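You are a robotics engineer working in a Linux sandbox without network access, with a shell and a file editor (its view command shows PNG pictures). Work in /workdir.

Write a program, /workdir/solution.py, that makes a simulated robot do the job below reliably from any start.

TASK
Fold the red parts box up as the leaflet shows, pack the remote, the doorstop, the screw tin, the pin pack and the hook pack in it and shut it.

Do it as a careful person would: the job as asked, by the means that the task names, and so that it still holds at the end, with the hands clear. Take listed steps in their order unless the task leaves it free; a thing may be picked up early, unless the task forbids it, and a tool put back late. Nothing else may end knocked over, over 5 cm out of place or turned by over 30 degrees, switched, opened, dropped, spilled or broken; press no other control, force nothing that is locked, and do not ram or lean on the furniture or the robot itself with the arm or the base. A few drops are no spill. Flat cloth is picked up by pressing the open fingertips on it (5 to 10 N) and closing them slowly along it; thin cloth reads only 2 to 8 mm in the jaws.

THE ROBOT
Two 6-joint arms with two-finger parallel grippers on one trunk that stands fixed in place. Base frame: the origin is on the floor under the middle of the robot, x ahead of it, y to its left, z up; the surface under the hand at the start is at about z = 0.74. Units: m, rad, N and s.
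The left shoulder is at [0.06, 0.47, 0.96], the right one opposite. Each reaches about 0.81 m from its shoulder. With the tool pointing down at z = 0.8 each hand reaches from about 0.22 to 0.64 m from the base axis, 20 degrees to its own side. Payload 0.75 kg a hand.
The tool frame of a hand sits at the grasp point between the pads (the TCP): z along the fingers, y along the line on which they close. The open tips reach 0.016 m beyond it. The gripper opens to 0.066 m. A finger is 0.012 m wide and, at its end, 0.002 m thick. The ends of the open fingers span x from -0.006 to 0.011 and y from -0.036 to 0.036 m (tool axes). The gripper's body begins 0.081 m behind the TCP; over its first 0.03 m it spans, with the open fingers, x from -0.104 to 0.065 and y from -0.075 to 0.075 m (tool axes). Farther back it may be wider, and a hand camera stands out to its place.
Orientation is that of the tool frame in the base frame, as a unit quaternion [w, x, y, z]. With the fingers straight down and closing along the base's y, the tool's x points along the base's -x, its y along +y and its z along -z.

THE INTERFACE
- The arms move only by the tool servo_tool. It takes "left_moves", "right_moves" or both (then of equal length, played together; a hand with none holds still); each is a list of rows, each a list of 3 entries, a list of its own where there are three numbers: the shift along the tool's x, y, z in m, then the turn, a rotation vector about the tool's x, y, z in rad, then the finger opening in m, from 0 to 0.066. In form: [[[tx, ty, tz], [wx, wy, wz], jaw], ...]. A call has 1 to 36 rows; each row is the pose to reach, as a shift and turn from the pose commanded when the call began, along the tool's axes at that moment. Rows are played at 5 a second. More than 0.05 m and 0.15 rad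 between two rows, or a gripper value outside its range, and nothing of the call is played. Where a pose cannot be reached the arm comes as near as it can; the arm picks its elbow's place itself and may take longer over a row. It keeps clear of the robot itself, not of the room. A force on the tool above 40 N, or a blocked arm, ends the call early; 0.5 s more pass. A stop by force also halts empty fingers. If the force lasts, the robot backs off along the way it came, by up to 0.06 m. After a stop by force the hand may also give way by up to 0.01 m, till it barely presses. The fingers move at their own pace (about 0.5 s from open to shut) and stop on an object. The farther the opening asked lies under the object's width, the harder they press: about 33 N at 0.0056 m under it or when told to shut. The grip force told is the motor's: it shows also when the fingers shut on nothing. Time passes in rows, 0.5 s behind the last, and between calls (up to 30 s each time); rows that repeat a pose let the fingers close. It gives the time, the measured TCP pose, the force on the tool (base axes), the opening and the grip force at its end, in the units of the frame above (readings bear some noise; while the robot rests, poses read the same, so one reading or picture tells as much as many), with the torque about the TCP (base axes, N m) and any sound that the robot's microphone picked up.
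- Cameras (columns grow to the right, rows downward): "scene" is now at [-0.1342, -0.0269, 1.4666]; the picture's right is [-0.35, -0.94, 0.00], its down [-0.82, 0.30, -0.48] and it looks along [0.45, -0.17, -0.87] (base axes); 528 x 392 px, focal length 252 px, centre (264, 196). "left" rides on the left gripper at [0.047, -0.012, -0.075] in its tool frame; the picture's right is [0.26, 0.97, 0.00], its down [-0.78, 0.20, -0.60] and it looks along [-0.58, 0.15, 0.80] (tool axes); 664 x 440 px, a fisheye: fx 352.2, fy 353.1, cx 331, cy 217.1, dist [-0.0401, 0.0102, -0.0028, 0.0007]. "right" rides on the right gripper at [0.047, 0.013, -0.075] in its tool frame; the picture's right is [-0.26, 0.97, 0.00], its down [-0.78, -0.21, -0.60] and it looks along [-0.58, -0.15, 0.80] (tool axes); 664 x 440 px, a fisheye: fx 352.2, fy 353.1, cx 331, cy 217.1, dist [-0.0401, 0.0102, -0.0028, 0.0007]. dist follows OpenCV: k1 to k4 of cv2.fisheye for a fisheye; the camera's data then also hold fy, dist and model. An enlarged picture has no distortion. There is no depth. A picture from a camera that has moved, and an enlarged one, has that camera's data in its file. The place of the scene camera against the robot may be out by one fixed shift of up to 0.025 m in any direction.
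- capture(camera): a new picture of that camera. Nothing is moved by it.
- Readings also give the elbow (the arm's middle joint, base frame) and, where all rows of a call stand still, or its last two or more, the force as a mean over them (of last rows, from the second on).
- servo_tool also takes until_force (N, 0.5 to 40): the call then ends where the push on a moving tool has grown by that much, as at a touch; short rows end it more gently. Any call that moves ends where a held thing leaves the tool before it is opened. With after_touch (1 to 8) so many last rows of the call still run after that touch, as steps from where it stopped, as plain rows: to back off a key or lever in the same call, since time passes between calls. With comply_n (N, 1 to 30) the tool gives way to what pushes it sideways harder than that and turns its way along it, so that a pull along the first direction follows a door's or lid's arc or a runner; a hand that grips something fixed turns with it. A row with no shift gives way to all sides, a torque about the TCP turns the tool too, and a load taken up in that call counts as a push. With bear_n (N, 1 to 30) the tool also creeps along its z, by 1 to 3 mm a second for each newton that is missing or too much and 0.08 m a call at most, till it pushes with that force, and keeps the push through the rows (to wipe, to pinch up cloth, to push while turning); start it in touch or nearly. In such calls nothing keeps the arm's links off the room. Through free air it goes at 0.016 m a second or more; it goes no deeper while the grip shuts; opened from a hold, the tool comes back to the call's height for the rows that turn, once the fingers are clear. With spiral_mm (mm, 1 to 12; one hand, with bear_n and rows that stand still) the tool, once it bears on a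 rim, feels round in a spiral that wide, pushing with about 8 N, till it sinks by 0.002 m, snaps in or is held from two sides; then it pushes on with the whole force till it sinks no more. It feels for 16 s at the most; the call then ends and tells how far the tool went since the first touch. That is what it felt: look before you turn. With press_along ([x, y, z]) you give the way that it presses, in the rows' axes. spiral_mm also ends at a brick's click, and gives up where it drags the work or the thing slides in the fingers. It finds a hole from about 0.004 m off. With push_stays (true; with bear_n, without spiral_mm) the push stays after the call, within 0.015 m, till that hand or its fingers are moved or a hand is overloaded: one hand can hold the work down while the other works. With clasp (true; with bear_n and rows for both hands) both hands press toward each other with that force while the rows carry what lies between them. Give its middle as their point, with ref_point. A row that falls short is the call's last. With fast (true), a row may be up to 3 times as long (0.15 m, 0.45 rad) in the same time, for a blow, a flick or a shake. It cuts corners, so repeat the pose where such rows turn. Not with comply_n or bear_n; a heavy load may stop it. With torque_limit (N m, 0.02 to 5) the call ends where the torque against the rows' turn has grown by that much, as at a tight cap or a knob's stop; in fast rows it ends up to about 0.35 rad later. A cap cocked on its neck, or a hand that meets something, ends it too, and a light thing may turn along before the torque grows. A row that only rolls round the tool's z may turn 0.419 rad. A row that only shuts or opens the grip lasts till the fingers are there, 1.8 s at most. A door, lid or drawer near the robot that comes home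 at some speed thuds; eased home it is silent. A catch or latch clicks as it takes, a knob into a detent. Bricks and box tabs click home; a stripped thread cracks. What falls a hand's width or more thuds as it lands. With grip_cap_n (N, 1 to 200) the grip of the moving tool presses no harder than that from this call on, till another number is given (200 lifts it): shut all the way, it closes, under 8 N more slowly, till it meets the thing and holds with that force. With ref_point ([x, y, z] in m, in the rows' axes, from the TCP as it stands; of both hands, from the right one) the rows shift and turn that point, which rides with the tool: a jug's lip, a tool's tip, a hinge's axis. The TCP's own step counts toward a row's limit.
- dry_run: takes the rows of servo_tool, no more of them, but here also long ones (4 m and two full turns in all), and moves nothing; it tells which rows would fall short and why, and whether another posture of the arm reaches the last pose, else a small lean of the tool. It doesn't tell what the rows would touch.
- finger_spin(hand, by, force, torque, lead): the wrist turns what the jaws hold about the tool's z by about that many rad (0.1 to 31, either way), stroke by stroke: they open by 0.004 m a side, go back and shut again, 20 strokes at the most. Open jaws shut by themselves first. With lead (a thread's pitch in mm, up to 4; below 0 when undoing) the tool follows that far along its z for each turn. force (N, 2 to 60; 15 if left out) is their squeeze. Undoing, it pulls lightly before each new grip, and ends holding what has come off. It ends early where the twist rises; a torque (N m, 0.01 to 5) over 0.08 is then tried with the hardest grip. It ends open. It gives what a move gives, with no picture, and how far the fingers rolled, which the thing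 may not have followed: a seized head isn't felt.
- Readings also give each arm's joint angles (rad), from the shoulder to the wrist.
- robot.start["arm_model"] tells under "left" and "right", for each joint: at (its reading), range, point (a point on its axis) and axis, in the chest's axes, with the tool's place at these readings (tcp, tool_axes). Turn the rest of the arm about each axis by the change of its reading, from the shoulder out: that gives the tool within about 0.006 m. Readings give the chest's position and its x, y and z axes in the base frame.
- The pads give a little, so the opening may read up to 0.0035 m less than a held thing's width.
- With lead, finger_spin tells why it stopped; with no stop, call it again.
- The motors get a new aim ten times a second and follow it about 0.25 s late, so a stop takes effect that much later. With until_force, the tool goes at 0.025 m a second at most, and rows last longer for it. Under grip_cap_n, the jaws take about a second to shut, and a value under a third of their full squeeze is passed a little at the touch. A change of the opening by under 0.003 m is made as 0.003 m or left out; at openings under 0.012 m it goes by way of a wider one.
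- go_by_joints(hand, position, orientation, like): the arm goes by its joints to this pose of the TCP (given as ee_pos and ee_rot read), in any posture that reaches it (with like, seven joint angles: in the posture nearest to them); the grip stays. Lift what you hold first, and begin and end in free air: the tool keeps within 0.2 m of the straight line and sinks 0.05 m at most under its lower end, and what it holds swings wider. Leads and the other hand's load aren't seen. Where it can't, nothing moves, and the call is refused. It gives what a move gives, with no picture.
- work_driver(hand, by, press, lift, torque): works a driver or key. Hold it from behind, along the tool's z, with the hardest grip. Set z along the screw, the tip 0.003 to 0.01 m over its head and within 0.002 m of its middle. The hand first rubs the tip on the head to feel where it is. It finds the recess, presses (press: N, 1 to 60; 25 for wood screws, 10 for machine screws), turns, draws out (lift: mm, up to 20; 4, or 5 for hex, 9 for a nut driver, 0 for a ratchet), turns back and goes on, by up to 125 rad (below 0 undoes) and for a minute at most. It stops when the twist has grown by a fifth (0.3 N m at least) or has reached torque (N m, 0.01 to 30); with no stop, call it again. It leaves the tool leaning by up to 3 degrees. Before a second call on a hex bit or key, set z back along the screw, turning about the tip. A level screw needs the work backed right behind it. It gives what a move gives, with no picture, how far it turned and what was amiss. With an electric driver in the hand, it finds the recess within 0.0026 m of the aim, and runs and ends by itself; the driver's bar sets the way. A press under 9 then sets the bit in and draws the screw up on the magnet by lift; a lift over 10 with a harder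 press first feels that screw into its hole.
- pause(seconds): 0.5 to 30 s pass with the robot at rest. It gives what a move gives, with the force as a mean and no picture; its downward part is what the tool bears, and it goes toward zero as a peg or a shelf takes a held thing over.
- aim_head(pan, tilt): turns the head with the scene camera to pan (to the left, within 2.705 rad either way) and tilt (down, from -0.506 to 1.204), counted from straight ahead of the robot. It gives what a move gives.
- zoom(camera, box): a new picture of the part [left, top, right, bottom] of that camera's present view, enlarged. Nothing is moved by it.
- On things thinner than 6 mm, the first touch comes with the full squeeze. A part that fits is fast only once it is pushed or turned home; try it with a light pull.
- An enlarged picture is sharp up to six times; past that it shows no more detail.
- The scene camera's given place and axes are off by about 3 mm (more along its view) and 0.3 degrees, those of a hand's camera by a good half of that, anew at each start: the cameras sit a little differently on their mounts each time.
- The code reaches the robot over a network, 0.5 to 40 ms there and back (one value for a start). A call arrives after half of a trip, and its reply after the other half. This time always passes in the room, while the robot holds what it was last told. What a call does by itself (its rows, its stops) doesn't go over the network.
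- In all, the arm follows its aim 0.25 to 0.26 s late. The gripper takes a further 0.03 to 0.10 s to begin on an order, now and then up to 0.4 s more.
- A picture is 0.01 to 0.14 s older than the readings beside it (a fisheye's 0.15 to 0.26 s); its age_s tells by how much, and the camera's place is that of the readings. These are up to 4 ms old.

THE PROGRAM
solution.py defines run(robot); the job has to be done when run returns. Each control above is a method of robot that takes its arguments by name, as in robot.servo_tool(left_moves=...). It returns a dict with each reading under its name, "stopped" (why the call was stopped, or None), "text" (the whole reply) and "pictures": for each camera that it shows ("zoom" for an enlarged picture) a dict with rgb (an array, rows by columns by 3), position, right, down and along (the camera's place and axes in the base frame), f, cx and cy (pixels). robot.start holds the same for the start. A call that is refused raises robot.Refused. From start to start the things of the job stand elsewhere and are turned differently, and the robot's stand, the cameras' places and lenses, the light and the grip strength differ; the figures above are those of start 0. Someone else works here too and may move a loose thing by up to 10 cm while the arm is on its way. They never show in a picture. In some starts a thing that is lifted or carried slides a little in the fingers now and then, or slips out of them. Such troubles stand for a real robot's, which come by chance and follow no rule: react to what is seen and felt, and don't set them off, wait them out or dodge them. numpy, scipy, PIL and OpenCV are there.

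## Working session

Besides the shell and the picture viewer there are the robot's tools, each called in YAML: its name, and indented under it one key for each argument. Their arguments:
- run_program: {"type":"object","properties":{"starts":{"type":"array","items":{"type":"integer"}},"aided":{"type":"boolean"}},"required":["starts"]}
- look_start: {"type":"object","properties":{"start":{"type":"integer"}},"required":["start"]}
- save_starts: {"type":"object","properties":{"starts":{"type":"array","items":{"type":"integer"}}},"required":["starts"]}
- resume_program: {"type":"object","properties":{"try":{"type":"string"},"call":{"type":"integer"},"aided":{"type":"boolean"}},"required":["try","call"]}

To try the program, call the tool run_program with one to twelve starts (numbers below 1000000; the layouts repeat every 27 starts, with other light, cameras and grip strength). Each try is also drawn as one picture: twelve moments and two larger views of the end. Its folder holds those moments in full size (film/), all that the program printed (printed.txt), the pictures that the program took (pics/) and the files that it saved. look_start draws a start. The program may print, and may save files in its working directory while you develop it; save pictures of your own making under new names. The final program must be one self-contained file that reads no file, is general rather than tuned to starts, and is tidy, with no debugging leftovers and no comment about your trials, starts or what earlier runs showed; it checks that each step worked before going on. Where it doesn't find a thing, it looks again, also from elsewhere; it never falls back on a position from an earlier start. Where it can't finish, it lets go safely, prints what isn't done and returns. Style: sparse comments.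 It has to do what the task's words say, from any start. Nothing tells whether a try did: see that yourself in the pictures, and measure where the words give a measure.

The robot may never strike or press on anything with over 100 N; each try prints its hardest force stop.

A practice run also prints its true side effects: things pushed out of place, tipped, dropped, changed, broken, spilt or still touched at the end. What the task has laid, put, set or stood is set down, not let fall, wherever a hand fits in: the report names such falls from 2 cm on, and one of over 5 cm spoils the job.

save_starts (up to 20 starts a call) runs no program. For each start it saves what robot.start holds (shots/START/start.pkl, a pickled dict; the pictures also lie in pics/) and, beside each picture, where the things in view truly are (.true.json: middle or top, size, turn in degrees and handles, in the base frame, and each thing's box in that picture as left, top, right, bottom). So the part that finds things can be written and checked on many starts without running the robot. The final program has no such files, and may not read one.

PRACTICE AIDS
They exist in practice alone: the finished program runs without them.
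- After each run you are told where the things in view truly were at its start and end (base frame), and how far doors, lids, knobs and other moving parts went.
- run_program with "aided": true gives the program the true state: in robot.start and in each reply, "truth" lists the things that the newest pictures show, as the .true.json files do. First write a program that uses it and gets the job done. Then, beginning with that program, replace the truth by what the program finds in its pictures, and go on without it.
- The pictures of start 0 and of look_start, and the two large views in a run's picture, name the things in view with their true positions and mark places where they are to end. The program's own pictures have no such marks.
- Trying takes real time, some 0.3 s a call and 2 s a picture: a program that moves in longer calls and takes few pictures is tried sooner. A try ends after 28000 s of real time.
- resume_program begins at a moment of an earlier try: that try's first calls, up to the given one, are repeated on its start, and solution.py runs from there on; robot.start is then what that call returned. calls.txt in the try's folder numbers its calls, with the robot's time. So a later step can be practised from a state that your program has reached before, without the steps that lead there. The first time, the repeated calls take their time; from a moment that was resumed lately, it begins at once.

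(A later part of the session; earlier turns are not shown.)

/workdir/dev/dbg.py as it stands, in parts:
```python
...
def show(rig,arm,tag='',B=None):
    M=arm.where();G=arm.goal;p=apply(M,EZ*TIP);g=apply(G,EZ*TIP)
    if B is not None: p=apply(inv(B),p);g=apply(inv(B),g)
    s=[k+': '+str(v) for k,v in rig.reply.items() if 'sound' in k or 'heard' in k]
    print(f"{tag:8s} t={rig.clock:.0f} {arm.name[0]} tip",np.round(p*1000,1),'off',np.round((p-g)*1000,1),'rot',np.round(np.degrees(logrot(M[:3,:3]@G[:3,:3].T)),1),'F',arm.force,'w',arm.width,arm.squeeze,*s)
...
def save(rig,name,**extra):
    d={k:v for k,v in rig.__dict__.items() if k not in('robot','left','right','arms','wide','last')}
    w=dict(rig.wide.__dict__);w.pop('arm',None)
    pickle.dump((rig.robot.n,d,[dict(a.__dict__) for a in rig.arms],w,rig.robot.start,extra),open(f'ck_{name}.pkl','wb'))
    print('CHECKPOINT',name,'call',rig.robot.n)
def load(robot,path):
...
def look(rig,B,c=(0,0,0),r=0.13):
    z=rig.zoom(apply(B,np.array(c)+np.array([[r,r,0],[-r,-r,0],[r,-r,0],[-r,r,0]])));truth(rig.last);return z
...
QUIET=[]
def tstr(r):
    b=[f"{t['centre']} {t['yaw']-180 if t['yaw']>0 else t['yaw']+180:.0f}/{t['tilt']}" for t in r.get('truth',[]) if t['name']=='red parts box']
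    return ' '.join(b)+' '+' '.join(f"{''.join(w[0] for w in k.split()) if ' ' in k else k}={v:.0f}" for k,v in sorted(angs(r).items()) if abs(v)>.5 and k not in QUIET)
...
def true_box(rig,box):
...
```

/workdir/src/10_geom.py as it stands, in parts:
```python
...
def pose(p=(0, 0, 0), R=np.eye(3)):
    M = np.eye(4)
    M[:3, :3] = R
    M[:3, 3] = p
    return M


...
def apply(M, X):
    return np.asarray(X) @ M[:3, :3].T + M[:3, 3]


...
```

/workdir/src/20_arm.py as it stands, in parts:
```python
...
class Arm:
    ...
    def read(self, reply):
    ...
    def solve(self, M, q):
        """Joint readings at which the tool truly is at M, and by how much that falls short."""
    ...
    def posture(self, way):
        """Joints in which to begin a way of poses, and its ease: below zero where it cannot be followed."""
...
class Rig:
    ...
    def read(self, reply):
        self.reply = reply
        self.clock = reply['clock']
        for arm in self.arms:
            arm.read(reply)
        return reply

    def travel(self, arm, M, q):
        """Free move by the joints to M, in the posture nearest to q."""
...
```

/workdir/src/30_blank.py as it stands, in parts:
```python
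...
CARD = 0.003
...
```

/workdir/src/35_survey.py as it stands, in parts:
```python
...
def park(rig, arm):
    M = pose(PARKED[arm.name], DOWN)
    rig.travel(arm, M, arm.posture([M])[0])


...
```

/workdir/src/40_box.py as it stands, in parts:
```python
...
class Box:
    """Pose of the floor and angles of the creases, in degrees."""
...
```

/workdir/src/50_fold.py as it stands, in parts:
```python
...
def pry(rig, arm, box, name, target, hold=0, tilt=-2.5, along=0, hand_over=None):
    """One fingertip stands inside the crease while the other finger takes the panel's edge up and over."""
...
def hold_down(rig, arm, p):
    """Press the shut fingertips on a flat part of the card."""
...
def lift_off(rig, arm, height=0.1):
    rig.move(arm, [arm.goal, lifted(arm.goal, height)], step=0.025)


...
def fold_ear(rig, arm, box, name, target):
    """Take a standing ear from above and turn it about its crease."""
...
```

```bash
cd /workdir && cat src/30_blank.py src/35_survey.py src/40_box.py
```

```text
# The blank's frame: origin under the middle of its floor, y toward the front wall, z up.
CARD = 0.003
SIDE, FRONT, WALL = 0.1015, 0.0915, 0.0532
EAR_HINGE, EAR_END, RIM, INNER, INNER_END = 0.0882, 0.1485, 0.1446, 0.1515, 0.2027
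WING, WING_END, FLAP, FLAP_END = 0.0963, 0.1421, 0.318, 0.3633
HALF_OUTLINE = [(0.038, INNER_END), (0.039, 0.2057), (0.072, 0.2057), (0.073, INNER_END), (0.096, INNER_END),
                (0.099, 0.147), (0.1025, RIM), (0.105, 0.1483), (0.1425, 0.1483), (0.1527, 0.129), (0.1527, 0.089),
                (0.1547, 0.089), (0.1547, -0.089), (0.1527, -0.089), (0.1527, -0.129), (0.1427, -0.1486),
                (0.105, -0.1486), (0.0975, -RIM), (0.0965, -0.151), (0.1052, -0.1544), (0.1153, -0.1604),
                (0.1253, -0.1713), (0.1341, -0.185), (WING_END, -0.201), (WING_END, -0.2944), (0.0975, -0.312),
                (0.0975, -0.319), (0.0924, -0.319), (0.0804, -FLAP_END)]
OUTLINE = np.array(HALF_OUTLINE + [(-x, y) for x, y in HALF_OUTLINE[::-1]])


def edge_points(corners, step=0.004):
    """Points along a clockwise polygon, with their outward normals."""
    points, normals = [], []
    for a, b in zip(corners, np.roll(corners, -1, 0)):
        length = norm(b - a)
        if length > 0.012:
            d = (b - a) / length
            for t in np.linspace(0.003, length - 0.003, int(length / step)):
                points.append([*(a + d * t), CARD])
                normals.append([-d[1], d[0], 0])
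    return np.array(points), np.array(normals)


EDGE, EDGE_OUT = edge_points(OUTLINE)


def find_edges(view, M, X, out, reach):
    """Where the card's edge shows near the points X, for a camera at M: indices, pixels, normals."""
    uv, n = across_edge(view, M, X, np.cross(out, EZ), out)
    s = np.arange(-reach - 1, reach + 1.1, 0.5)
    red = sample(view.red, uv[:, None] + s[None, :, None] * n[:, None])
    drop = red[:, :-4] - red[:, 4:]
    k, i = drop[:, 1:-1].argmax(1) + 1, np.arange(len(uv))
    a, b, c = drop[i, k - 1], drop[i, k], drop[i, k + 1]
    found = uv + (s[k + 2] + np.clip(0.25 * (a - c) / np.minimum(a - 2 * b + c, -1e-6), -0.5, 0.5))[:, None] * n
    inside = sample(view.red, found - 4 * n)
    good = ((b > 0.3 * inside) & (inside > 30) & view.holds(found, 8) & ((X - M[:3, 3]) @ M[:3, 2] > 0.02)
            & (sample(view.lum, found + 6 * n) > 0.6 * sample(view.lum, found - 4 * n)))
    return i[good], found[good], n[good]


def fit_camera(view, B):
    """The camera's pose in the frame of the flat blank, which is near B, and the fit's information."""
    M = inv(B) @ view.M
    for reach in (40, 28, 18, 10, 6, 4):
        i, found, n = find_edges(view, M, EDGE, EDGE_OUT, reach)
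        if len(i) < 50:
            return None

        def off(x):
            uv = view.project(EDGE[i], M @ pose(x[:3], rotvec(x[3:])))
            return ((uv - found) * n).sum(1), np.r_[x[:3] * 20, x[3:] * 2] * reach
        x, left, information = fit(off, np.zeros(6), max(reach / 6, 0.5))
        M = M @ pose(x[:3], rotvec(x[3:]))
    close = abs(left) < 1
    return (M, information) if close.mean() > 0.7 and close.sum() > 50 else None


def is_red(rgb):
    r, g, b = np.moveaxis(rgb.astype(np.float32), -1, 0)
    return (r > 1.55 * g + 4) & (r > 1.5 * b + 4) & (g - b < 0.2 * (r - b) + 4)


def table_grid(cell, z=TABLE, x=(0.05, 0.9), y=(-0.85, 0.6)):
    xs, ys = np.meshgrid(np.arange(*x, cell), np.arange(*y, cell), indexing='ij')
    return np.stack([xs, ys, np.full(xs.shape, z)], -1)


def search_blank(view):
    """Best match of the flat blank's outline with the red on the table, and the share of it that is red."""
    cell, half = 0.005, 80
    grid = table_grid(cell)
    rgb, seen = view.warp(grid)
    red = is_red(rgb) & seen
    hidden = ~seen | (rgb.max(-1) < 0.5 * np.median(rgb[red][:, 0]) if red.any() else False)
    score = np.where(red, 1, np.where(hidden, 0, -1)).astype(np.float32)
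    best = (-1,)
    for yaw in np.radians(np.arange(0, 360, 2)):
        shape = np.zeros((2 * half + 1,) * 2, np.uint8)
        corners = OUTLINE @ rotvec([0, 0, yaw])[:2, :2].T / cell + half
        cv2.fillPoly(shape, [np.round(corners[:, ::-1] * 8).astype(np.int32)], 1, shift=3)
        match = cv2.filter2D(score, -1, shape.astype(np.float32), borderType=cv2.BORDER_CONSTANT) / shape.sum()
        i, j = np.unravel_index(match.argmax(), match.shape)
        best = max(best, (match[i, j], *grid[i, j, :2], wrap(yaw)))
    return flat_pose(*best[1:]), best[0]


def twist_between(A, B):
    D = inv(A) @ B
    return np.r_[D[:3, 3], logrot(D[:3, :3])]


def calibrate(rig, sightings, B):
    """Fit the arms' errors and the blank's pose to the camera poses seen from the flat blank."""
    n = len(ERROR_SPREAD)
    floor = np.diag([0.0005] * 3 + [0.002] * 3) ** 2
    notes = [(rig.arms.index(v.arm), v, v.arm.levers(v.q), M, np.linalg.cholesky(inv(inv(H + np.eye(6)) + floor)).T)
             for v, M, H in sightings]

    def off(x):
        blank = flat_pose(*x[-3:])
        parts = [W @ twist_between(blank @ M, v.arm.true_pose(v.q, x[k * n:k * n + n], levers) @ v.arm.camera(v))
                 for k, v, levers, M, W in notes]
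        return np.concatenate(parts), x[:2 * n] / np.tile(ERROR_SPREAD, 2)
    x = np.r_[rig.left.error, rig.right.error, B[:2, 3], yaw_of(B)]
    x, left, _ = fit(off, fit(off, x, 30, 2)[0], 3, 2)
    for k, arm in enumerate(rig.arms):
        arm.error = x[k * n:k * n + n]
        arm.goal = arm.true_pose(arm.q_goal)
    return flat_pose(*x[-3:]), left.reshape(-1, 6)


PARKED = {'left': (0.22, 0.42, 1.08), 'right': (0.3, -0.62, 1.08)}


def leaning(arm, p, tilt, spin=0, side=0):
    """The hand at p, tilted away from its shoulder; without spin its camera looks the same way."""
    out = unit((p - arm.points[0]) * [1, 1, 0])
    across = np.cross(EZ, out)
    return turn(out, side) @ turn(across, -tilt) @ turn(EZ, spin) @ axes(-EZ, across)


def park(rig, arm):
    M = pose(PARKED[arm.name], DOWN)
    rig.travel(arm, M, arm.posture([M])[0])


def viewpoints(arm, B):
    """Varied poses from which a hand's camera sees the flat blank."""
    if arm.name == 'right':
        places = [(-.08, -.08, .24, 0, -40, 0), (-.02, -.16, .18, -15, 50, 0), (0, 0, .17, 0, 135, 0),
                  (0, -.03, .18, -15, 70, -20), (-.03, -.25, .16, -20, 10, 15), (-.06, 0, .16, 10, -35, 25),
                  (0, .02, .16, 15, -115, 15), (0, -.1, .15, 25, -85, -10), (-.05, -.1, .18, -15, -40, -20)]
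    else:
        places = [(-.05, .2, .17, 0, 0, 0), (-.07, .09, .14, 40, 90, 0), (.05, .16, .15, 35, -90, 0),
                  (-.02, .1, .17, 30, 150, 0), (.08, .38, .2, 15, -35, 0), (-.1, .33, .17, -10, 25, 0),
                  (0, .25, .19, 10, 0, 25), (0, .22, .18, 10, -45, -20)]
    for x, y, height, tilt, spin, side in places:
        p = apply(B, [x, y, height])
        p[0] = np.clip(p[0], 0.28, 0.46)
        out = (p - arm.points[0]) * [1, 1, 0]
        p -= unit(out) * max(norm(out) - 0.55 - 0.2 * sind(tilt), 0)
        yield pose(p, leaning(arm, p, tilt, spin, side))


def survey(rig):
    """Find the flat blank and, by looking at it, calibrate both arms and the scene camera."""
    for arm in rig.arms:
        park(rig, arm)
    B, _ = search_blank(rig.aim_head(np.array([0.42, -0.15, TABLE])))
    whole, sightings = rig.zoom(apply(B, EDGE), 10), []
    for arm in rig.arms[::-1]:
        for M in viewpoints(arm, B):
            q, ease = arm.posture([M])
            if ease < 0:
                print('skip', arm.name, ease)
                continue
            rig.travel(arm, M, q)
            arm.note_lag()
            rig.move(arm, [arm.goal])
            view = rig.hand_view(arm)
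            found = fit_camera(view, B)
            print(arm.name, found is not None)
            if found:
                sightings.append((view, *found))
        B, left = calibrate(rig, sightings, B)
        print('B', B[:2, 3], np.degrees(yaw_of(B)), len(sightings), np.round(left.std(0), 1), np.round(arm.error * 1000))
        park(rig, arm)
    rig.scene_shift = B @ fit_camera(whole, B)[0] @ inv(whole.given)
    rig.sightings = sightings
    return B


def mirrored(points):
    return points + [(-x, y) for x, y in points[::-1]]


def panel_table():
    """name: parent, a point of its crease, the way from there to its free edge, its corners; all as it lies flat."""
    table = {
        'floor': (None, (0, 0), (0, 1), mirrored([(SIDE, FRONT), (SIDE, -FRONT)])),
        'front': ('floor', (0, FRONT), (0, 1), mirrored([(0.1025, RIM), (0.1025, FRONT)])),
        'top': ('front', (0, RIM), (0, 1), mirrored([(0.099, INNER), (0.099, RIM)])),
        'inner': ('top', (0, INNER), (0, 1), mirrored(HALF_OUTLINE[:5] + [(0.099, INNER)])),
        'back': ('floor', (0, -FRONT), (0, -1), mirrored([(0.1025, -FRONT), (0.1025, -RIM)])),
        'lid': ('back', (0, -RIM), (0, -1), mirrored([(0.0975, -RIM), (0.0975, -FLAP)])),
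        'flap': ('lid', (0, -FLAP), (0, -1), mirrored([(0.0924, -FLAP), (0.0804, -FLAP_END)]))}
    ear = [(0.105, EAR_HINGE), (0.105, EAR_END), (0.1425, EAR_END), (0.1527, 0.129), (0.1527, EAR_HINGE)]
    side = [(SIDE, 0.089), (SIDE + WALL, 0.089), (SIDE + WALL, -0.089), (SIDE, -0.089)]
    wing = HALF_OUTLINE[19:27]
    for name, s in (('near', -1), ('far', 1)):
        table[name] = ('floor', (s * SIDE, 0), (s, 0), [(s * x, y) for x, y in side][::s])
        table[name + ' wing'] = ('lid', (s * WING, -0.248), (s, 0), [(s * x, y) for x, y in wing][::s])
        for end, e in (('front', 1), ('back', -1)):
            table[f'{name} {end} ear'] = (name, (s * 0.128, e * EAR_HINGE), (0, e),
                                          [(s * x, e * y) for x, y in ear][::s * e])
    return {name: (parent, np.array([*at, CARD / 2]), np.array([*out, 0.]), np.array(corners))
            for name, (parent, at, out, corners) in table.items()}


PANELS = panel_table()


class Box:
    """Pose of the floor and angles of the creases, in degrees."""

    def __init__(self, B):
        self.B = B
        self.angle = dict.fromkeys(PANELS, 0.)

    def frames(self):
        frames = {None: self.B}
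        for name, (parent, at, out, _) in PANELS.items():
            frames[name] = frames[parent] @ about(at, np.cross(out, EZ), self.angle[name])
        return frames

    def crease(self, name):
        """Frame on a crease: x along it, y toward the unfolded panel, z off the parent's inner face."""
        parent, at, out, _ = PANELS[name]
        return self.frames()[parent] @ pose(at, np.c_[np.cross(out, EZ), out, EZ])
```

```bash
cd /workdir && cat src/50_fold.py dev/dbg.py dev/e18.py go.sh last.sh
```

```text
WIDE = OPEN + GAP
HOVER = 0.12
PRESS, FIRM = 21, 26
# Angle to which a crease is folded, and where it then comes to rest.
FOLDED, RESTS = [12, 30, 60, 75, 135, 150, 180], [0, 10, 25, 35, 76, 87, 110]
LENGTH = {'near': WALL, 'far': WALL, 'inner': INNER_END - INNER, 'near wing': WING_END - WING, 'far wing': WING_END - WING,
          'flap': FLAP_END - FLAP}


class Section:
    """A panel's cross-section in its crease's frame, as its fold's angle changes."""

    def __init__(self, box, name):
        rim = [(RIM - FRONT, 0), (INNER - RIM, box.angle['top']), (0.003, box.angle['top'] + box.angle['inner'])]
        self.links = rim if name == 'front' else [(LENGTH[name], 0)]

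    def least_lean(self, angle, inset):
        """The lean at which the inner finger clears the inner wall, which rides on the front wall."""
        if len(self.links) == 1:
            return 0
        a = angle + self.links[-1][1]
        y, z = self(angle)[1] + (INNER_END - INNER) * np.array([cosd(a), sind(a)])
        return np.degrees(np.arctan2(0.006 - y - inset, z)) - 5

    def __call__(self, angle):
        """Its outer face, and the corner that a finger's pad takes hold of."""
        p, outer = np.zeros(2), []
        for length, more in self.links:
            a = angle + more
            way, off = np.array([cosd(a), sind(a)]), CARD / 2 * np.array([sind(a), -cosd(a)])
            outer += [p + off + way * t for t in np.linspace(0, length, int(length / 0.0005))]
            p = p + way * length
        return np.array(outer), outer[-1] if len(self.links) > 1 else p - off


def tip_height(lean):
    return CARD / 2 + 0.002 * max(sind(lean), 0)


def in_hand(points, inset, lean):
    """Across and up the fingers, from the tip that stands on the parent panel."""
    p = points - [-inset, tip_height(lean)]
    return p @ [cosd(lean), sind(lean)], p @ [-sind(lean), cosd(lean)]


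def gap_for(section, angle, inset, lean):
    outer, end = section(angle)
    across, up = in_hand(np.r_[outer, [end]], inset, lean)
    return np.max((across - up * PAD_SLOPE)[up > min(0, up.max() - 1e-4)])


def rolling_way(section, rest, inset, tilt, most=36):
    """(angle, lean, gap) while the panel's edge sticks to the outer finger and the hand rolls."""
    angles = np.arange(rest, 110, 0.5)
    ends = np.array([section(a)[1] for a in angles])
    bite = in_hand(ends[0], inset, tilt)[1]
    way = [(angles[abs(in_hand(ends, inset, lean)[1] - bite).argmin()], lean) for lean in np.linspace(tilt, most, 14)]
    return [(angle, lean, gap_for(section, angle, inset, lean)) for angle, lean in way]


def sliding_way(section, rest, inset, target, most=40):
    """(angle, lean, gap) while the closing outer finger pushes the panel over."""
    radius, lean, way = min(0.8 * inset, 0.03), 0, []
    for angle in np.linspace(rest, target, int(abs(target - rest) / 5) + 2):
        if way and angle > 55:
            lean = min(np.degrees(np.arctan2(radius * sind(angle), inset + radius * cosd(angle))), lean + 4.5, most)
        lean = max(lean, section.least_lean(angle, inset)) if way else 0
        across, up = in_hand(section(angle)[1], inset, lean)
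        if way and across + up * PAD_SLOPE < 0.002:
            break
        way.append((angle, lean, gap_for(section, angle, inset, lean)))
    return way


def stand(C, inset, lean, gap, rise, flip, side=0):
    """The hand with one fingertip at inset inside the crease C."""
    R = turn(EX, lean) @ turn(EY, side) @ axes(-EZ, flip * EY)
    return C @ pose([0, -inset, tip_height(lean) + rise] - R @ [0.003, -flip * gap / 2, TIP], R)


def tips_at(p, R):
    return pose(p - R @ [0.003, 0, TIP], R)


def lifted(M, height):
    return pose([0, 0, height]) @ M


def pushing(M, point, force):
    return np.r_[force, np.cross(point - M[:3, 3], force)]


def easiest(arm, options):
    """Of (choice, way of poses) pairs, the choice that the arm follows best, with its first joints."""
    ease, q, choice = max(((*arm.posture(way)[::-1], choice) for choice, way in options), key=lambda o: o[0])
    if ease < 0:
        raise Failed('a place is out of reach')
    return choice, q


def withdraw(rig, arm, jaw=OPEN):
    """Open where the hand stands and leave along the fingers."""
    here = arm.goal
    rig.move(arm, [(here, jaw)] * 3, grip_cap_n=200)
    out = here @ pose([0, 0, -0.06])
    rig.move(arm, [out, lifted(out, max(TABLE + HOVER + TIP - out[2, 3], 0))], step=0.02)


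def pry(rig, arm, box, name, target, hold=0, tilt=-2.5, along=0, hand_over=None):
    """One fingertip stands inside the crease while the other finger takes the panel's edge up and over."""
    section, rest, press = Section(box, name), box.angle[name], PRESS
    reach, height = section(rest)[0].max(0)
    slack, clear = (0.001, 0.055) if name == 'front' else (0.0055, 0.008)
    inset = min(WIDE - slack - reach, 0.05)
    C, tilt = box.crease(name) @ pose([along, 0, 0]), tilt if rest < 4 else -1
    flip, q = easiest(arm, [(flip, [stand(C, inset, 0, WIDE, HOVER, flip), stand(C, inset, -5, WIDE, 0, flip),
                                    stand(C, inset, 40, 0.04, 0, flip)]) for flip in (1, -1)])

    def pressing(lean, gap, under=0., force=None):
        M = stand(C, inset, lean, min(gap, WIDE), 0, flip)
        return M, gap - GAP - under, pushing(M, apply(C, [0, -inset, 0]), -(force or press) * EZ - 2 * C[:3, 1])

    def roll(way, under, force=None, **options):
        rig.move(arm, [pressing(lean, gap, under, force) for _, lean, gap in way], step=0.008, **options)

    outside = inset - (0.0055 - slack) * 1.5
    rig.travel(arm, stand(C, outside, 0, WIDE, HOVER, flip), q)
    rig.move(arm, [(stand(C, outside, tilt, WIDE, rise, flip), OPEN) for rise in (height + clear, 0.008)], step=0.02,
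             grip_cap_n=200)
    rig.settle(arm)
    try:
        rig.move(arm, [stand(C, inset, tilt, WIDE, 0.004, flip), pressing(tilt, WIDE, 0, 18)], step=0.004)
        S(rig, arm, C, 'touch', flip)
        for _ in range(6):
            if rest > (33 if name == "front" else 45):
                break
            gap, press = gap_for(section, rest, inset, tilt), PRESS
            rig.move(arm, [pressing(tilt, gap, gap - gap_for(section, 55, inset, tilt))] * 5, grip_cap_n=12 if rest < 10 else 9)
            S(rig, arm, C, f'pinch {tilt:.1f} {rest:.0f} {gap - GAP:.4f}', flip)
            if arm.width + GAP < gap_for(section, 42, inset, tilt) and rest > 15:
                rest = 50
                break
            press += np.clip(FIRM - arm.force[2], 0, 14) * (rest < 10)
            if rest < 4:
                more = np.clip(arm.width + GAP - gap, 0.001 - inset, 0.006)
                C, inset = C @ pose([0, more, 0]), inset + more
            way = rolling_way(section, rest, inset, tilt)
            roll(way[:1] * 2 + way, 0.008)
            S(rig, arm, C, 'want %.0f/%.0f/%.4f' % (*way[-1][:2], way[-1][2] - GAP), flip)
            slipped = arm.squeeze < 2
            roll([(0, lean, gap + 0.005) for _, lean, gap in way[:1:-3]] + [(0, -1, WIDE)], 0, 15, twist=0.12)
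            if slipped and rest < 12:
                raise Stopped('the edge slipped')
            rest, tilt = min(np.interp(way[-1][0], FOLDED, RESTS), 30), -1
        else:
            raise Stopped('the edge sticks')
        way = sliding_way(section, rest, inset, target)
        roll(way + way[-1:], 0.001, PRESS, grip_cap_n=12)
        if hold:
            rig.read(rig.robot.pause(seconds=hold))
        S(rig, arm, C, 'want %.0f/%.0f/%.4f' % (*way[-1][:2], way[-1][2] - GAP), flip)
        if hand_over:
            hand_over()
            _, lean, gap = way[-1]
            free = stand(C, inset + 0.002, lean, gap + 0.012, 0.003, flip)
            rig.move(arm, [(free, gap + 0.01)] * 2 + [free @ pose([0, 0, -0.09])], grip_cap_n=200)
            return flip
        back = [(0, lean, gap + 0.005) for angle, lean, gap in way[::-2] if angle > way[-1][0] / 2]
        roll(way[-1:] + back + [(0, 5, back[-1][2] + 0.005)], 0, 9, twist=0.12, grip_cap_n=200)
        rig.move(arm, [stand(C, inset, 0, arm.jaw + GAP, rise, flip) for rise in (0.004, HOVER)], step=0.025)
    except Stopped:
        withdraw(rig, arm)
    S(rig, arm, C, 'left', flip)


def wall_grip(box, name, along, flip, bite=0.025):
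    """The hand on a standing wall, from above."""
    C, angle = box.crease(name), box.angle[name]
    up = C[:3, :3] @ [0, cosd(angle), sind(angle)]
    return tips_at(apply(C, [along, 0, 0]) + up * (WALL - bite), axes(-up, flip * C[:3, 1]))


def shift_box(rig, arm, box, name, B):
    """Slide the box to B by a standing wall."""
    ways = [[lifted(M, HOVER), M, B @ inv(box.B) @ M] for M in (wall_grip(box, name, 0, flip) for flip in (1, -1))]
    (above, start, end), q = easiest(arm, [(way, way) for way in ways])
    rig.travel(arm, above, q)
    rig.move(arm, [(start @ pose([0, 0, -0.04]), 0.03), start], grip_cap_n=200)
    rig.move(arm, [(start, 0)] * 5, grip_cap_n=18)
    rig.move(arm, [lifted(start, 0.002), lifted(end, 0.002), end], step=0.008, twist=0.04)
    withdraw(rig, arm, 0.03)
    box.B = B


def hold_down(rig, arm, p):
    """Press the shut fingertips on a flat part of the card."""
    for tilt in (15, 25, 33, 40):
        ways = [[tips_at(p + EZ * rise, leaning(arm, p, tilt, spin)) for rise in (0.1, -0.02, 0)] for spin in (90, -90)]
        (q, ease), way = max(((arm.posture(way), way) for way in ways), key=lambda o: (o[0][1] > 0.03, -o[0][0][5] * 0))
        if ease > 0.03:
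            break
    rig.travel(arm, way[0], q)
    rig.move(arm, [(lifted(way[2], 0.01), 0.003), (way[2], 0.003, pushing(way[2], p, -13 * EZ))], grip_cap_n=200)


def lift_off(rig, arm, height=0.1):
    rig.move(arm, [arm.goal, lifted(arm.goal, height)], step=0.025)


def ear_grip(box, name, angle, flip, bite=0.015, radius=0.035):
    """The hand on an ear from above, holding its wall about upright."""
    wall, held = PANELS[name][0], Box(box.B)
    held.angle[wall] = np.interp(angle, [0, 60], [90, 85])
    C, up = held.crease(name), held.frames()[wall][:3, :3] @ PANELS[wall][2]
    way, normal = C[:3, :3] @ [0, cosd(angle), sind(angle)], C[:3, :3] @ [0, -sind(angle), cosd(angle)]
    return tips_at(C[:3, 3] + up * (0.0247 - bite) + way * radius, axes(-up, flip * normal))


def fold_ear(rig, arm, box, name, target):
    """Take a standing ear from above and turn it about its crease."""
    rest = box.angle[name]
    angles = np.linspace(rest, target, int((target - rest) / 6) + 2)
    ways = [[ear_grip(box, name, a, flip) for a in angles] for flip in (1, -1)]
    way, q = easiest(arm, [(way, [lifted(way[0], HOVER)] + way[::5] + way[-1:]) for way in ways])
    rig.travel(arm, lifted(way[0], 0.08), q)
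    rig.move(arm, [(way[0] @ pose([0, 0, -0.03]), 0.05), way[0]], grip_cap_n=200)
    rig.move(arm, [(way[0], 0)] * 5, grip_cap_n=20)
    print('   grip', arm.width, arm.force, tstr(rig.reply), 'D405', inv(box.B)[:3, :3] @ -way[0][:3, 0])
    back = [M for M, a in zip(way, angles) if a > np.interp(target, FOLDED, RESTS)][::-1]
    rig.move(arm, way + way[-1:] * 20 + back, twist=0.12)
    withdraw(rig, arm, 0.025)


def straddle(C, y, z, gap, flip, lean=0, side=0):
    """The hand across the crease C, its inner fingertip at (y, z) in the crease's frame."""
    return stand(C, -y, lean, gap, z - tip_height(lean), flip, side)


def roll_front(rig, box):
    """The left hand keeps the raised front wall up by its inner wall while the right one regrips to roll that in."""
    left, right = rig.arms
    C = box.crease('front')
    near, far = C @ pose([-0.075, 0, 0]), C @ pose([0.05, 0, 0])
    ways = [[straddle(near, -0.022, z, 0.042, flip, -42, -15) for z in (0.15, 0.075, 0.044)] for flip in (1, -1)]
    (above, over, down), q = easiest(left, [(way, way) for way in ways])
    print('left D405', inv(box.B)[:3, :3] @ -above[:3, 0], [left.posture(w)[1] for w in ways])
    away = pose(C[:3, :3] @ [-0.03, 0.08, 0.02]) @ above
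    rig.travel(left, away, q)

    def hand_over():
        rig.move(left, [(pose(C[:3, :3] @ [0, 0.03, 0.03]) @ over, 0.04), over], grip_cap_n=200)
        rig.settle(left)
        show(rig, left, 'over', C);print(tstr(rig.reply))
        rig.move(left, [down], step=0.005)
        show(rig, left, 'down', C);print(tstr(rig.reply));look(rig, box.B, (0, .09, .05), .14)
    flip = pry(rig, right, box, 'front', 87, 0, along=0.05, hand_over=hand_over)
    show(rig, left, 'alone', C);print(tstr(rig.reply));look(rig, box.B, (0, .09, .05), .14)
    save(rig, 'held', B=box.B, flip=flip, away=away)
    return flip, away


def rolled(angle, lean, a=0.042):
    """Where the inner fingertip is and how far the jaws are open when the inner wall points this way."""
    top = np.interp(angle, [233, 257, 270], [0, 45, 65])
    hinge = np.array([-0.0069 * sind(top), RIM - FRONT + 0.0069 * cosd(top)])
    tip = hinge + a * np.array([cosd(angle), sind(angle)]) + CARD / 2 * np.array([sind(angle), -cosd(angle)])
    across, up = turn(EZ, -lean)[:2, :2] @ ([CARD / 2, RIM - FRONT + 0.0069 * (top < 20)] - tip)
    return *tip, max(across - up * PAD_SLOPE, 0.008)


import pickle, json, os
np.set_printoptions(precision=4, suppress=True, linewidth=200)
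def show(rig,arm,tag='',B=None):
    M=arm.where();G=arm.goal;p=apply(M,EZ*TIP);g=apply(G,EZ*TIP)
    if B is not None: p=apply(inv(B),p);g=apply(inv(B),g)
    s=[k+': '+str(v) for k,v in rig.reply.items() if 'sound' in k or 'heard' in k]
    print(f"{tag:8s} t={rig.clock:.0f} {arm.name[0]} tip",np.round(p*1000,1),'off',np.round((p-g)*1000,1),'rot',np.round(np.degrees(logrot(M[:3,:3]@G[:3,:3].T)),1),'F',arm.force,'w',arm.width,arm.squeeze,*s)
def truth(r,B=None):
    o=[]
    for t in r.get('truth',[]):
        if t['name']=='red parts box': o.append(f"box {t['centre']} yaw {t['yaw']} tilt {t['tilt']}")
        elif 'now' in t and 'red parts' in t['name']: o.append(f"{t['name'][14:]}={t['now']:.0f}") if abs(t['now'])>.4 else 0
    print('   TRUTH','; '.join(o))
class Counting:
    def __init__(s,robot,n=0): s._r=robot;s.n=n;s.start=robot.start;s.Refused=robot.Refused
    def __getattr__(s,k):
        if k.startswith('_'): raise AttributeError(k)
        f=getattr(s._r,k)
        def g(**kw):
            s.n+=1;r=f(**kw)
            if k in('servo_tool','go_by_joints'):
                h=kw.get('hand') or ('left' if 'left_moves' in kw else 'right');w,x,y,z=r[h+'_ee_rot'];Rm=Rotation.from_quat([x,y,z,w]).as_matrix()
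                open('trace.txt','a').write(f"{s.n} t={r['clock']:.0f} {k[:5]} {h[0]} n={len(kw.get(h+'_moves',[]))} p={np.round(np.array(r[h+'_ee_pos'])*1000)} z={np.round(Rm[:,2],2)} w={r[h+'_grip_width']} {r[h+'_finger_force']} F={r[h+'_ft_force']} | {tstr(r)}\n")
            if r.get('stopped'): print('STOP',s.n,k,r['stopped'])
            for l in r.get('text','').split('\n'):
                if k in('servo_tool','go_by_joints','pause') and not l.startswith(('clock','left_','right_','chest','head pan','right joints allow','left joints allow','stops so far','stopped in')): print('NOTE',s.n,l,[x for x in r if not x.startswith(('clock','left','right','chest','head','text','truth','pictures','stopped'))])
            return r
        return g
def _enc(o):
    if isinstance(o,Arm): return ('ARM',dict(o.__dict__))
    return o
def save(rig,name,**extra):
    d={k:v for k,v in rig.__dict__.items() if k not in('robot','left','right','arms','wide','last')}
    w=dict(rig.wide.__dict__);w.pop('arm',None)
    pickle.dump((rig.robot.n,d,[dict(a.__dict__) for a in rig.arms],w,rig.robot.start,extra),open(f'ck_{name}.pkl','wb'))
    print('CHECKPOINT',name,'call',rig.robot.n)
def load(robot,path):
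    n,d,arms,w,start,extra=pickle.load(open(path,'rb'))
    robot=Counting(robot,n);robot.start=start
    rig=Rig.__new__(Rig);rig.__dict__.update(d);rig.robot=robot;rig.arms=[]
    for a in arms:
        A=Arm.__new__(Arm);A.push=NO_PUSH;A.__dict__.update(a);rig.arms.append(A)
    rig.left,rig.right=rig.arms
    rig.wide=View.__new__(View);rig.wide.__dict__.update(w)
    return rig,extra
def look(rig,B,c=(0,0,0),r=0.13):
    z=rig.zoom(apply(B,np.array(c)+np.array([[r,r,0],[-r,-r,0],[r,-r,0],[-r,r,0]])));truth(rig.last);return z
def setup(robot):
    robot=Counting(robot);rig=Rig(robot);B=survey(rig);del rig.sightings
    print('scene shift',np.round(rig.scene_shift[:3,3],4),np.degrees(logrot(rig.scene_shift[:3,:3])))
    return rig,B
def tipat(p,R,y=0): return pose(np.asarray(p)-R@[0.0025,y,TIP],R)
def peek(rig,arm,side=-1,half=60):
    """zoom of the hand camera on a fingertip"""
    v=rig.hand_view(arm) if not hasattr(arm,'tipuv') else None
    if v is not None: arm.mount0=v.mount;arm.tipuv=(v.f,v.c,v.k)
    V=View.__new__(View);V.f,V.c,V.k=arm.tipuv;V.M=arm.mount0
    uv=V.project(np.array([.0025,side*(arm.width/2+.0015),TIP]))
    r=rig.robot.zoom(camera=arm.name,box=[int(uv[0]-half*1.5),int(uv[1]-half),int(uv[0]+half*1.5),int(uv[1]+half)]);truth(r)
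TN={'right side':'near','left side':'far','front wall':'front','wall top':'top','inner wall':'inner','back wall':'back','lid':'lid','lid flap':'flap','right lid wing':'near wing','left lid wing':'far wing'}
for a,b in(('right','near'),('left','far')):
    for e_ in('front','back'): TN[f'{a} {e_} ear']=f'{b} {e_} ear'
def angs(r): return {TN[t['name'][14:]]:t['now'] for t in r.get('truth',[]) if 'now' in t and t['name'][14:] in TN}
QUIET=[]
def tstr(r):
    b=[f"{t['centre']} {t['yaw']-180 if t['yaw']>0 else t['yaw']+180:.0f}/{t['tilt']}" for t in r.get('truth',[]) if t['name']=='red parts box']
    return ' '.join(b)+' '+' '.join(f"{''.join(w[0] for w in k.split()) if ' ' in k else k}={v:.0f}" for k,v in sorted(angs(r).items()) if abs(v)>.5 and k not in QUIET)
def S(rig,arm,C,tag,flip=1):
    p=apply(inv(C)@arm.where(),[.0025,-flip*(arm.width+GAP)/2,TIP]);d=np.degrees(logrot(arm.where()[:3,:3]@arm.goal[:3,:3].T))@C[:3,:3]
    print(f"{tag:22s} anchor",np.round(p*1000,1),'rot',np.round(d,1),'Fz',arm.force[2],'w',arm.width,arm.squeeze,'|',tstr(rig.reply))
def true_box(rig,box):
    look_at=apply(box.B,[[.16,.2,0],[-.16,-.37,0],[.16,-.37,0],[-.16,.2,0]])
    rig.zoom(look_at);r=rig.last;box.angle.update(angs(r))
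    P=[];Q=[]
    for t in r['truth']:
        n=TN.get(t['name'][14:])
        if t['name']=='red parts box': P.append([0,0]);Q.append(t['centre'][:2]);yaw=np.radians(t['yaw']-180)
        elif n in('near','far','front','back'): P.append(PANELS[n][1][:2]);Q.append(t['pivot'][:2])
    P,Q=np.array(P),np.array(Q)
    if len(P)>2:
        a,b=P-P.mean(0),Q-Q.mean(0);yaw=np.arctan2((a[:,0]*b[:,1]-a[:,1]*b[:,0]).sum(),(a*b).sum())
    c=Q.mean(0)-rotvec([0,0,yaw])[:2,:2]@P.mean(0)
    T=flat_pose(*c,yaw)
    if not hasattr(rig,'true_off'): rig.true_off=box.B@inv(T)
    box.B=rig.true_off@T;return box
def raise_wall(rig,box,name,final,enough,hold=4,first=115):
    for k in range(6):
        b=box.angle[name]
        if b>=enough: break
        pry(rig,rig.right,box,name,final if b>45 else first,hold*(b>45),tilt=(-2.5,-2,-3)[k%3])
        true_box(rig,box);print(tstr(rig.last))
def run(robot):
    rig,B=setup(robot);L,R=rig.arms;box=Box(B);true_box(rig,box)
    save(rig,'cal',B=box.B)
    raise_wall(rig,box,'near',138,74)
    shift_box(rig,R,box,'near',flat_pose(.395,-.255,0));true_box(rig,box)
    raise_wall(rig,box,'far',138,74)
    shift_box(rig,R,box,'near',flat_pose(.39,-.255,0));true_box(rig,box)
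    save(rig,'walls',B=box.B)
    hold_down(rig,L,apply(box.B,[-.07,.185,CARD]));show(rig,L,'hold',box.B);look(rig,box.B,(0,.1,0),.2)
    for name,t in(('near back ear',160),('far back ear',160),('far front ear',150),('near front ear',150)):
        if name=='near front ear':
            lift_off(rig,L);hold_down(rig,L,apply(box.B,[.07,.185,CARD]));show(rig,L,'hold',box.B)
        fold_ear(rig,R,box,name,t)
        true_box(rig,box);print(tstr(rig.last));show(rig,L,'hold',box.B)
    lift_off(rig,L);park(rig,L)
    save(rig,'ears',B=box.B)
    QUIET.extend(['near back ear','far back ear'])
    raise_wall(rig,box,'inner',170,84,first=125)
    save(rig,'inner',B=box.B)
    for k in range(4):
        if box.angle['front']>33: break
        pry(rig,R,box,'front',80,2)
        true_box(rig,box);print(tstr(rig.last))
    save(rig,'front',B=box.B)
#!/bin/bash
cd /workdir; cat src/*.py dev/dbg.py dev/$1.py > solution.py; python3 -m py_compile solution.py
#!/bin/bash
# last.sh cols n : print log of last run and montage of its last n pictures
cd /workdir; d=$(ls -td runs/* | head -1); echo $d; [ -n "$3" ] && tail -n $3 $d/printed.txt
python3 mont.py $1 $(ls $d/pics/*.png | sort -V | tail -n $2)
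```

```bash
cd /workdir && ls start0/pics && ls runs | tail -5 && cat runs/041_start4/printed.txt | cut -c1-220 | tail -60
```

```text
000_left.json
000_left.png
000_right.json
000_right.png
000_scene.json
000_scene.png
037_start4
038_start4
039_start4
040_start4
041_start4
pinch -3.0 0 0.0605    anchor [ 1.6 -6.   1.8] rot [ 0.7 -0.5 -0.3] Fz 14.4 w 0.0577 12.7 | [0.395, -0.252, 0.741] 1/0 far=1 near=83
want 44/36/0.0545      anchor [ 3.3 -6.8  1.1] rot [-0.6  0.2 -0.9] Fz 18.1 w 0.0476 0.1 | [0.389, -0.253, 0.741] 0/0 far=2 near=83
left                   anchor [  0.1  -6.5 116.5] rot [-0.1 -0.1 -0. ] Fz -5.7 w 0.0655 0.0 | [0.387, -0.253, 0.742] 1/0 far=2 near=83
[0.387, -0.253, 0.742] 1/0 far=2 near=83
touch                  anchor [-0.6 -8.7  1.6] rot [-0.1 -0.   0.2] Fz 22.7 w 0.0647 0.0 | [0.387, -0.253, 0.741] 1/0 far=2 near=83
pinch -2.5 2 0.0603    anchor [-0.8 -8.1  1.9] rot [0.5 0.2 0.2] Fz 16.0 w 0.0588 12.2 | [0.388, -0.253, 0.741] 0/0 far=3 near=83
want 46/36/0.0551      anchor [ 1.1 -6.7  1.4] rot [-0.6  0.4 -0.6] Fz 17.9 w 0.0498 9.7 | [0.38, -0.254, 0.741] 0/0 far=38 near=83
pinch -1.0 18 0.0551   anchor [  0.7 -10.1   1.5] rot [-0.5 -0.2  0.5] Fz 21.4 w 0.0498 7.2 | [0.377, -0.255, 0.742] 0/0 far=13 near=83
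want 62/36/0.0498      anchor [  1.  -10.5   1.4] rot [-0.7 -0.3  0.1] Fz 12.2 w 0.0484 6.9 | [0.377, -0.255, 0.741] 0/0 far=51 near=83
pinch -1.0 26 0.0517   anchor [ -0.3 -11.6   1.8] rot [-0.7 -0.2  0.3] Fz 20.4 w 0.0473 6.7 | [0.376, -0.255, 0.742] 0/0 far=21 near=83
want 70/36/0.0454      anchor [ -0.  -12.    1.5] rot [-0.5 -0.4  0.2] Fz 14.2 w 0.0456 7.0 | [0.376, -0.255, 0.741] 0/0 far=58 near=83
pinch -1.0 30 0.0498   anchor [ -5.  -13.8   1.5] rot [-0.7  0.1  0.4] Fz 21.2 w 0.0465 5.4 | [0.374, -0.255, 0.742] 0/0 far=25 near=83
want 74/36/0.0431      anchor [ -4.5 -14.3   1.7] rot [-0.4  0.1  0.6] Fz 12.5 w 0.0437 7.5 | [0.374, -0.255, 0.741] 0/0 far=63 near=83 nfe=-3
pinch -1.0 30 0.0498   anchor [ -6.4 -15.7   1.7] rot [-1.1  0.1  0.5] Fz 22.7 w 0.0454 3.2 | [0.372, -0.256, 0.742] 1/0 far=29 near=83
want 74/36/0.0431      anchor [ -6.3 -15.6   1.4] rot [-0.5  0.2  0.6] Fz 17.2 w 0.0406 7.5 | [0.373, -0.256, 0.741] 1/0 far=69 near=83 nfe=-3
pinch -1.0 30 0.0498   anchor [ -7.1 -16.    1.7] rot [-1.4 -0.   0.6] Fz 22.3 w 0.042 5.2 | [0.373, -0.256, 0.741] 1/0 far=33 near=83
want 115/40/0.0131     anchor [ -7.1 -16.5   1. ] rot [-0.7  0.5  0.9] Fz 31.4 w 0.0165 10.7 | [0.373, -0.257, 0.741] 1/0 far=106 near=83 nfe=-3
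left                   anchor [ -0.4  -8.1 118.4] rot [-0.5 -0.  -0. ] Fz -5.1 w 0.0442 0.1 | [0.376, -0.258, 0.742] 1/0 far=55 near=83
[0.376, -0.258, 0.742] 1/0 far=55 near=83
touch                  anchor [ -2.7 -30.3   1.5] rot [0.1 0.3 0.3] Fz 22.4 w 0.0655 0.0 | [0.376, -0.258, 0.741] 1/0 far=55 near=83 nfe=-3
want 138/40/0.0184     anchor [ -1.9 -33.    1.3] rot [-0.5  0.3  0.3] Fz 23.3 w 0.0182 3.7 | [0.373, -0.259, 0.741] 1/0 far=138 fbe=-7 ffe=-7 near=83 nfe=-3
left                   anchor [ -2.2 -31.2 119.5] rot [0.  0.4 0. ] Fz -5.5 w 0.065 0.0 | [0.371, -0.259, 0.742] 1/0 far=80 near=83 nfe=-3
[0.371, -0.259, 0.742] 1/0 far=80 near=83 nfe=-3
CHECKPOINT walls call 190
hold     t=316 l tip [-71.3 189.4   4.1] off [-4.   3.1  1.1] rot [ 0.6  0.4 -0. ] F [-2.8  5.6 24.2] w 0.0036 1.4
   TRUTH box [0.395, -0.254, 0.742] yaw 180.0 tilt 0; right front ear=-3; right side=82; right back ear=-3; left side=80
   grip 0.002 [2.5 0.4 5.3] [0.395, -0.254, 0.742] 0/0 near=90 nbe=-3 nfe=-3 D405 [-0.0454 -0.999  -0.    ]
[0.397, -0.254, 0.742] 0/0 near=84 nbe=90 nfe=-3
hold     t=340 l tip [-71.2 189.8   3.9] off [-3.7  2.6  0.9] rot [0.7 0.4 0. ] F [-3.8  7.5 23.1] w 0.0031 0.4
   grip 0.002 [-6.4 -2.2  2.3] [0.397, -0.254, 0.742] 0/0 far=90 nfe=-3 D405 [-0.0035  1.      0.    ]
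[0.398, -0.254, 0.742] 0/0 far=80 fbe=89 nbe=90 nfe=-3
hold     t=362 l tip [-71.3 189.7   3.9] off [-3.3  2.2  0.9] rot [ 0.7  0.3 -0. ] F [-3.2  4.7 21. ] w 0.0028 0.1
   grip 0.0022 [-2.5 -1.2  3.9] [0.398, -0.254, 0.742] 0/0 far=90 fbe=89 near=84 nfe=-3 D405 [-0.0035 -1.      0.    ]
[0.4, -0.254, 0.742] 1/0 far=80 fbe=89 ffe=86 front=-1 inner=1 near=84 nbe=90 nfe=-3
hold     t=384 l tip [-72.1 189.6   3.8] off [-2.9  1.8  0.8] rot [0.6 0.3 0.1] F [-1.4  3.6 21.4] w 0.0028 0.1
Traceback (most recent call last):
  File "solution.py", line 1034, in run
    lift_off(rig,L);hold_down(rig,L,apply(box.B,[.07,.185,CARD]));show(rig,L,'hold',box.B)
                    ~~~~~~~~~^^^^^^^^^^^^^^^^^^^^^^^^^^^^^^^^^^^^
  File "solution.py", line 863, in hold_down
    rig.travel(arm, way[0], q)
    ~~~~~~~~~~^^^^^^^^^^^^^^^^
  File "solution.py", line 356, in travel
    self.read(self.robot.go_by_joints(hand=arm.name, position=aim[:3, 3].tolist(), orientation=[w, x, y, z],
              ~~~~~~~~~~~~~~~~~~~~~~~^^^^^^^^^^^^^^^^^^^^^^^^^^^^^^^^^^^^^^^^^^^^^^^^^^^^^^^^^^^^^^^^^^^^^^^
  File "solution.py", line 951, in g
    s.n+=1;r=f(**kw)
             ~^^^^^^
Refused: it found no way there; nothing moved
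```

View /workdir/start0/pics/000_scene.png

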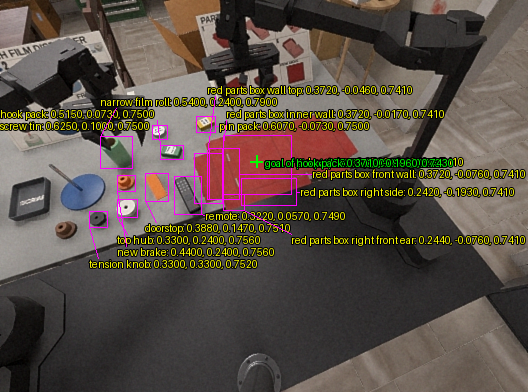

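```bash
cd /workdir && python3 - <<'E'
import re
s=open('src/50_fold.py').read()
s=s.replace("""        (q, ease), way = max(((arm.posture(way), way) for way in ways), key=lambda o: (o[0][1] > 0.03, -o[0][0][5] * 0))
""","""        (q, ease), way = max(((arm.posture(way), way) for way in ways), key=lambda o: o[0][1] > 0.03)
""")
s+='''

def stand_back(rig, arm, dy=-0.2):
    """Make room for the other hand."""
    p = np.array([0.36, rig.arms.index(arm) * -1.0 + 0.5, 1.0]) * [1, 0.9, 1]
    M = pose(p, arm.goal[:3, :3])
    rig.travel(arm, M, arm.solve(M, arm.q)[0])
'''
open('src/50_fold.py','w').write(s)
E
cat > dev/e19.py <<'E'
def raise_wall(rig,box,name,final,enough,hold=4,first=115):
    for k in range(6):
        b=box.angle[name]
        if b>=enough: break
        pry(rig,rig.right,box,name,final if b>45 else first,hold*(b>45),tilt=(-2.5,-2,-3)[k%3])
        true_box(rig,box);print(tstr(rig.last))
def run(robot):
    rig,x=load(robot,'/workdir/runs/041_start4/ck_walls.pkl');L,R=rig.arms;box=Box(x['B']);true_box(rig,box)
    hold_down(rig,L,apply(box.B,[-.07,.185,CARD]));show(rig,L,'hold',box.B)
    for name,t in(('near back ear',160),('far back ear',160),('far front ear',150),('near front ear',150)):
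        if name=='near front ear':
            park(rig,R);lift_off(rig,L);hold_down(rig,L,apply(box.B,[.07,.185,CARD]));show(rig,L,'hold',box.B)
        fold_ear(rig,R,box,name,t)
        true_box(rig,box);print(tstr(rig.last));show(rig,L,'hold',box.B)
    lift_off(rig,L);park(rig,L)
    save(rig,'ears',B=box.B)
    QUIET.extend(['near back ear','far back ear'])
    raise_wall(rig,box,'inner',170,84,first=125)
    save(rig,'inner',B=box.B)
    for k in range(4):
        if box.angle['front']>33: break
        pry(rig,R,box,'front',80,2)
        true_box(rig,box);print(tstr(rig.last))
    save(rig,'front',B=box.B)
    look(rig,box.B,(0,.05,0),.16)
E
./go.sh e19
```

```text
(no output)
```

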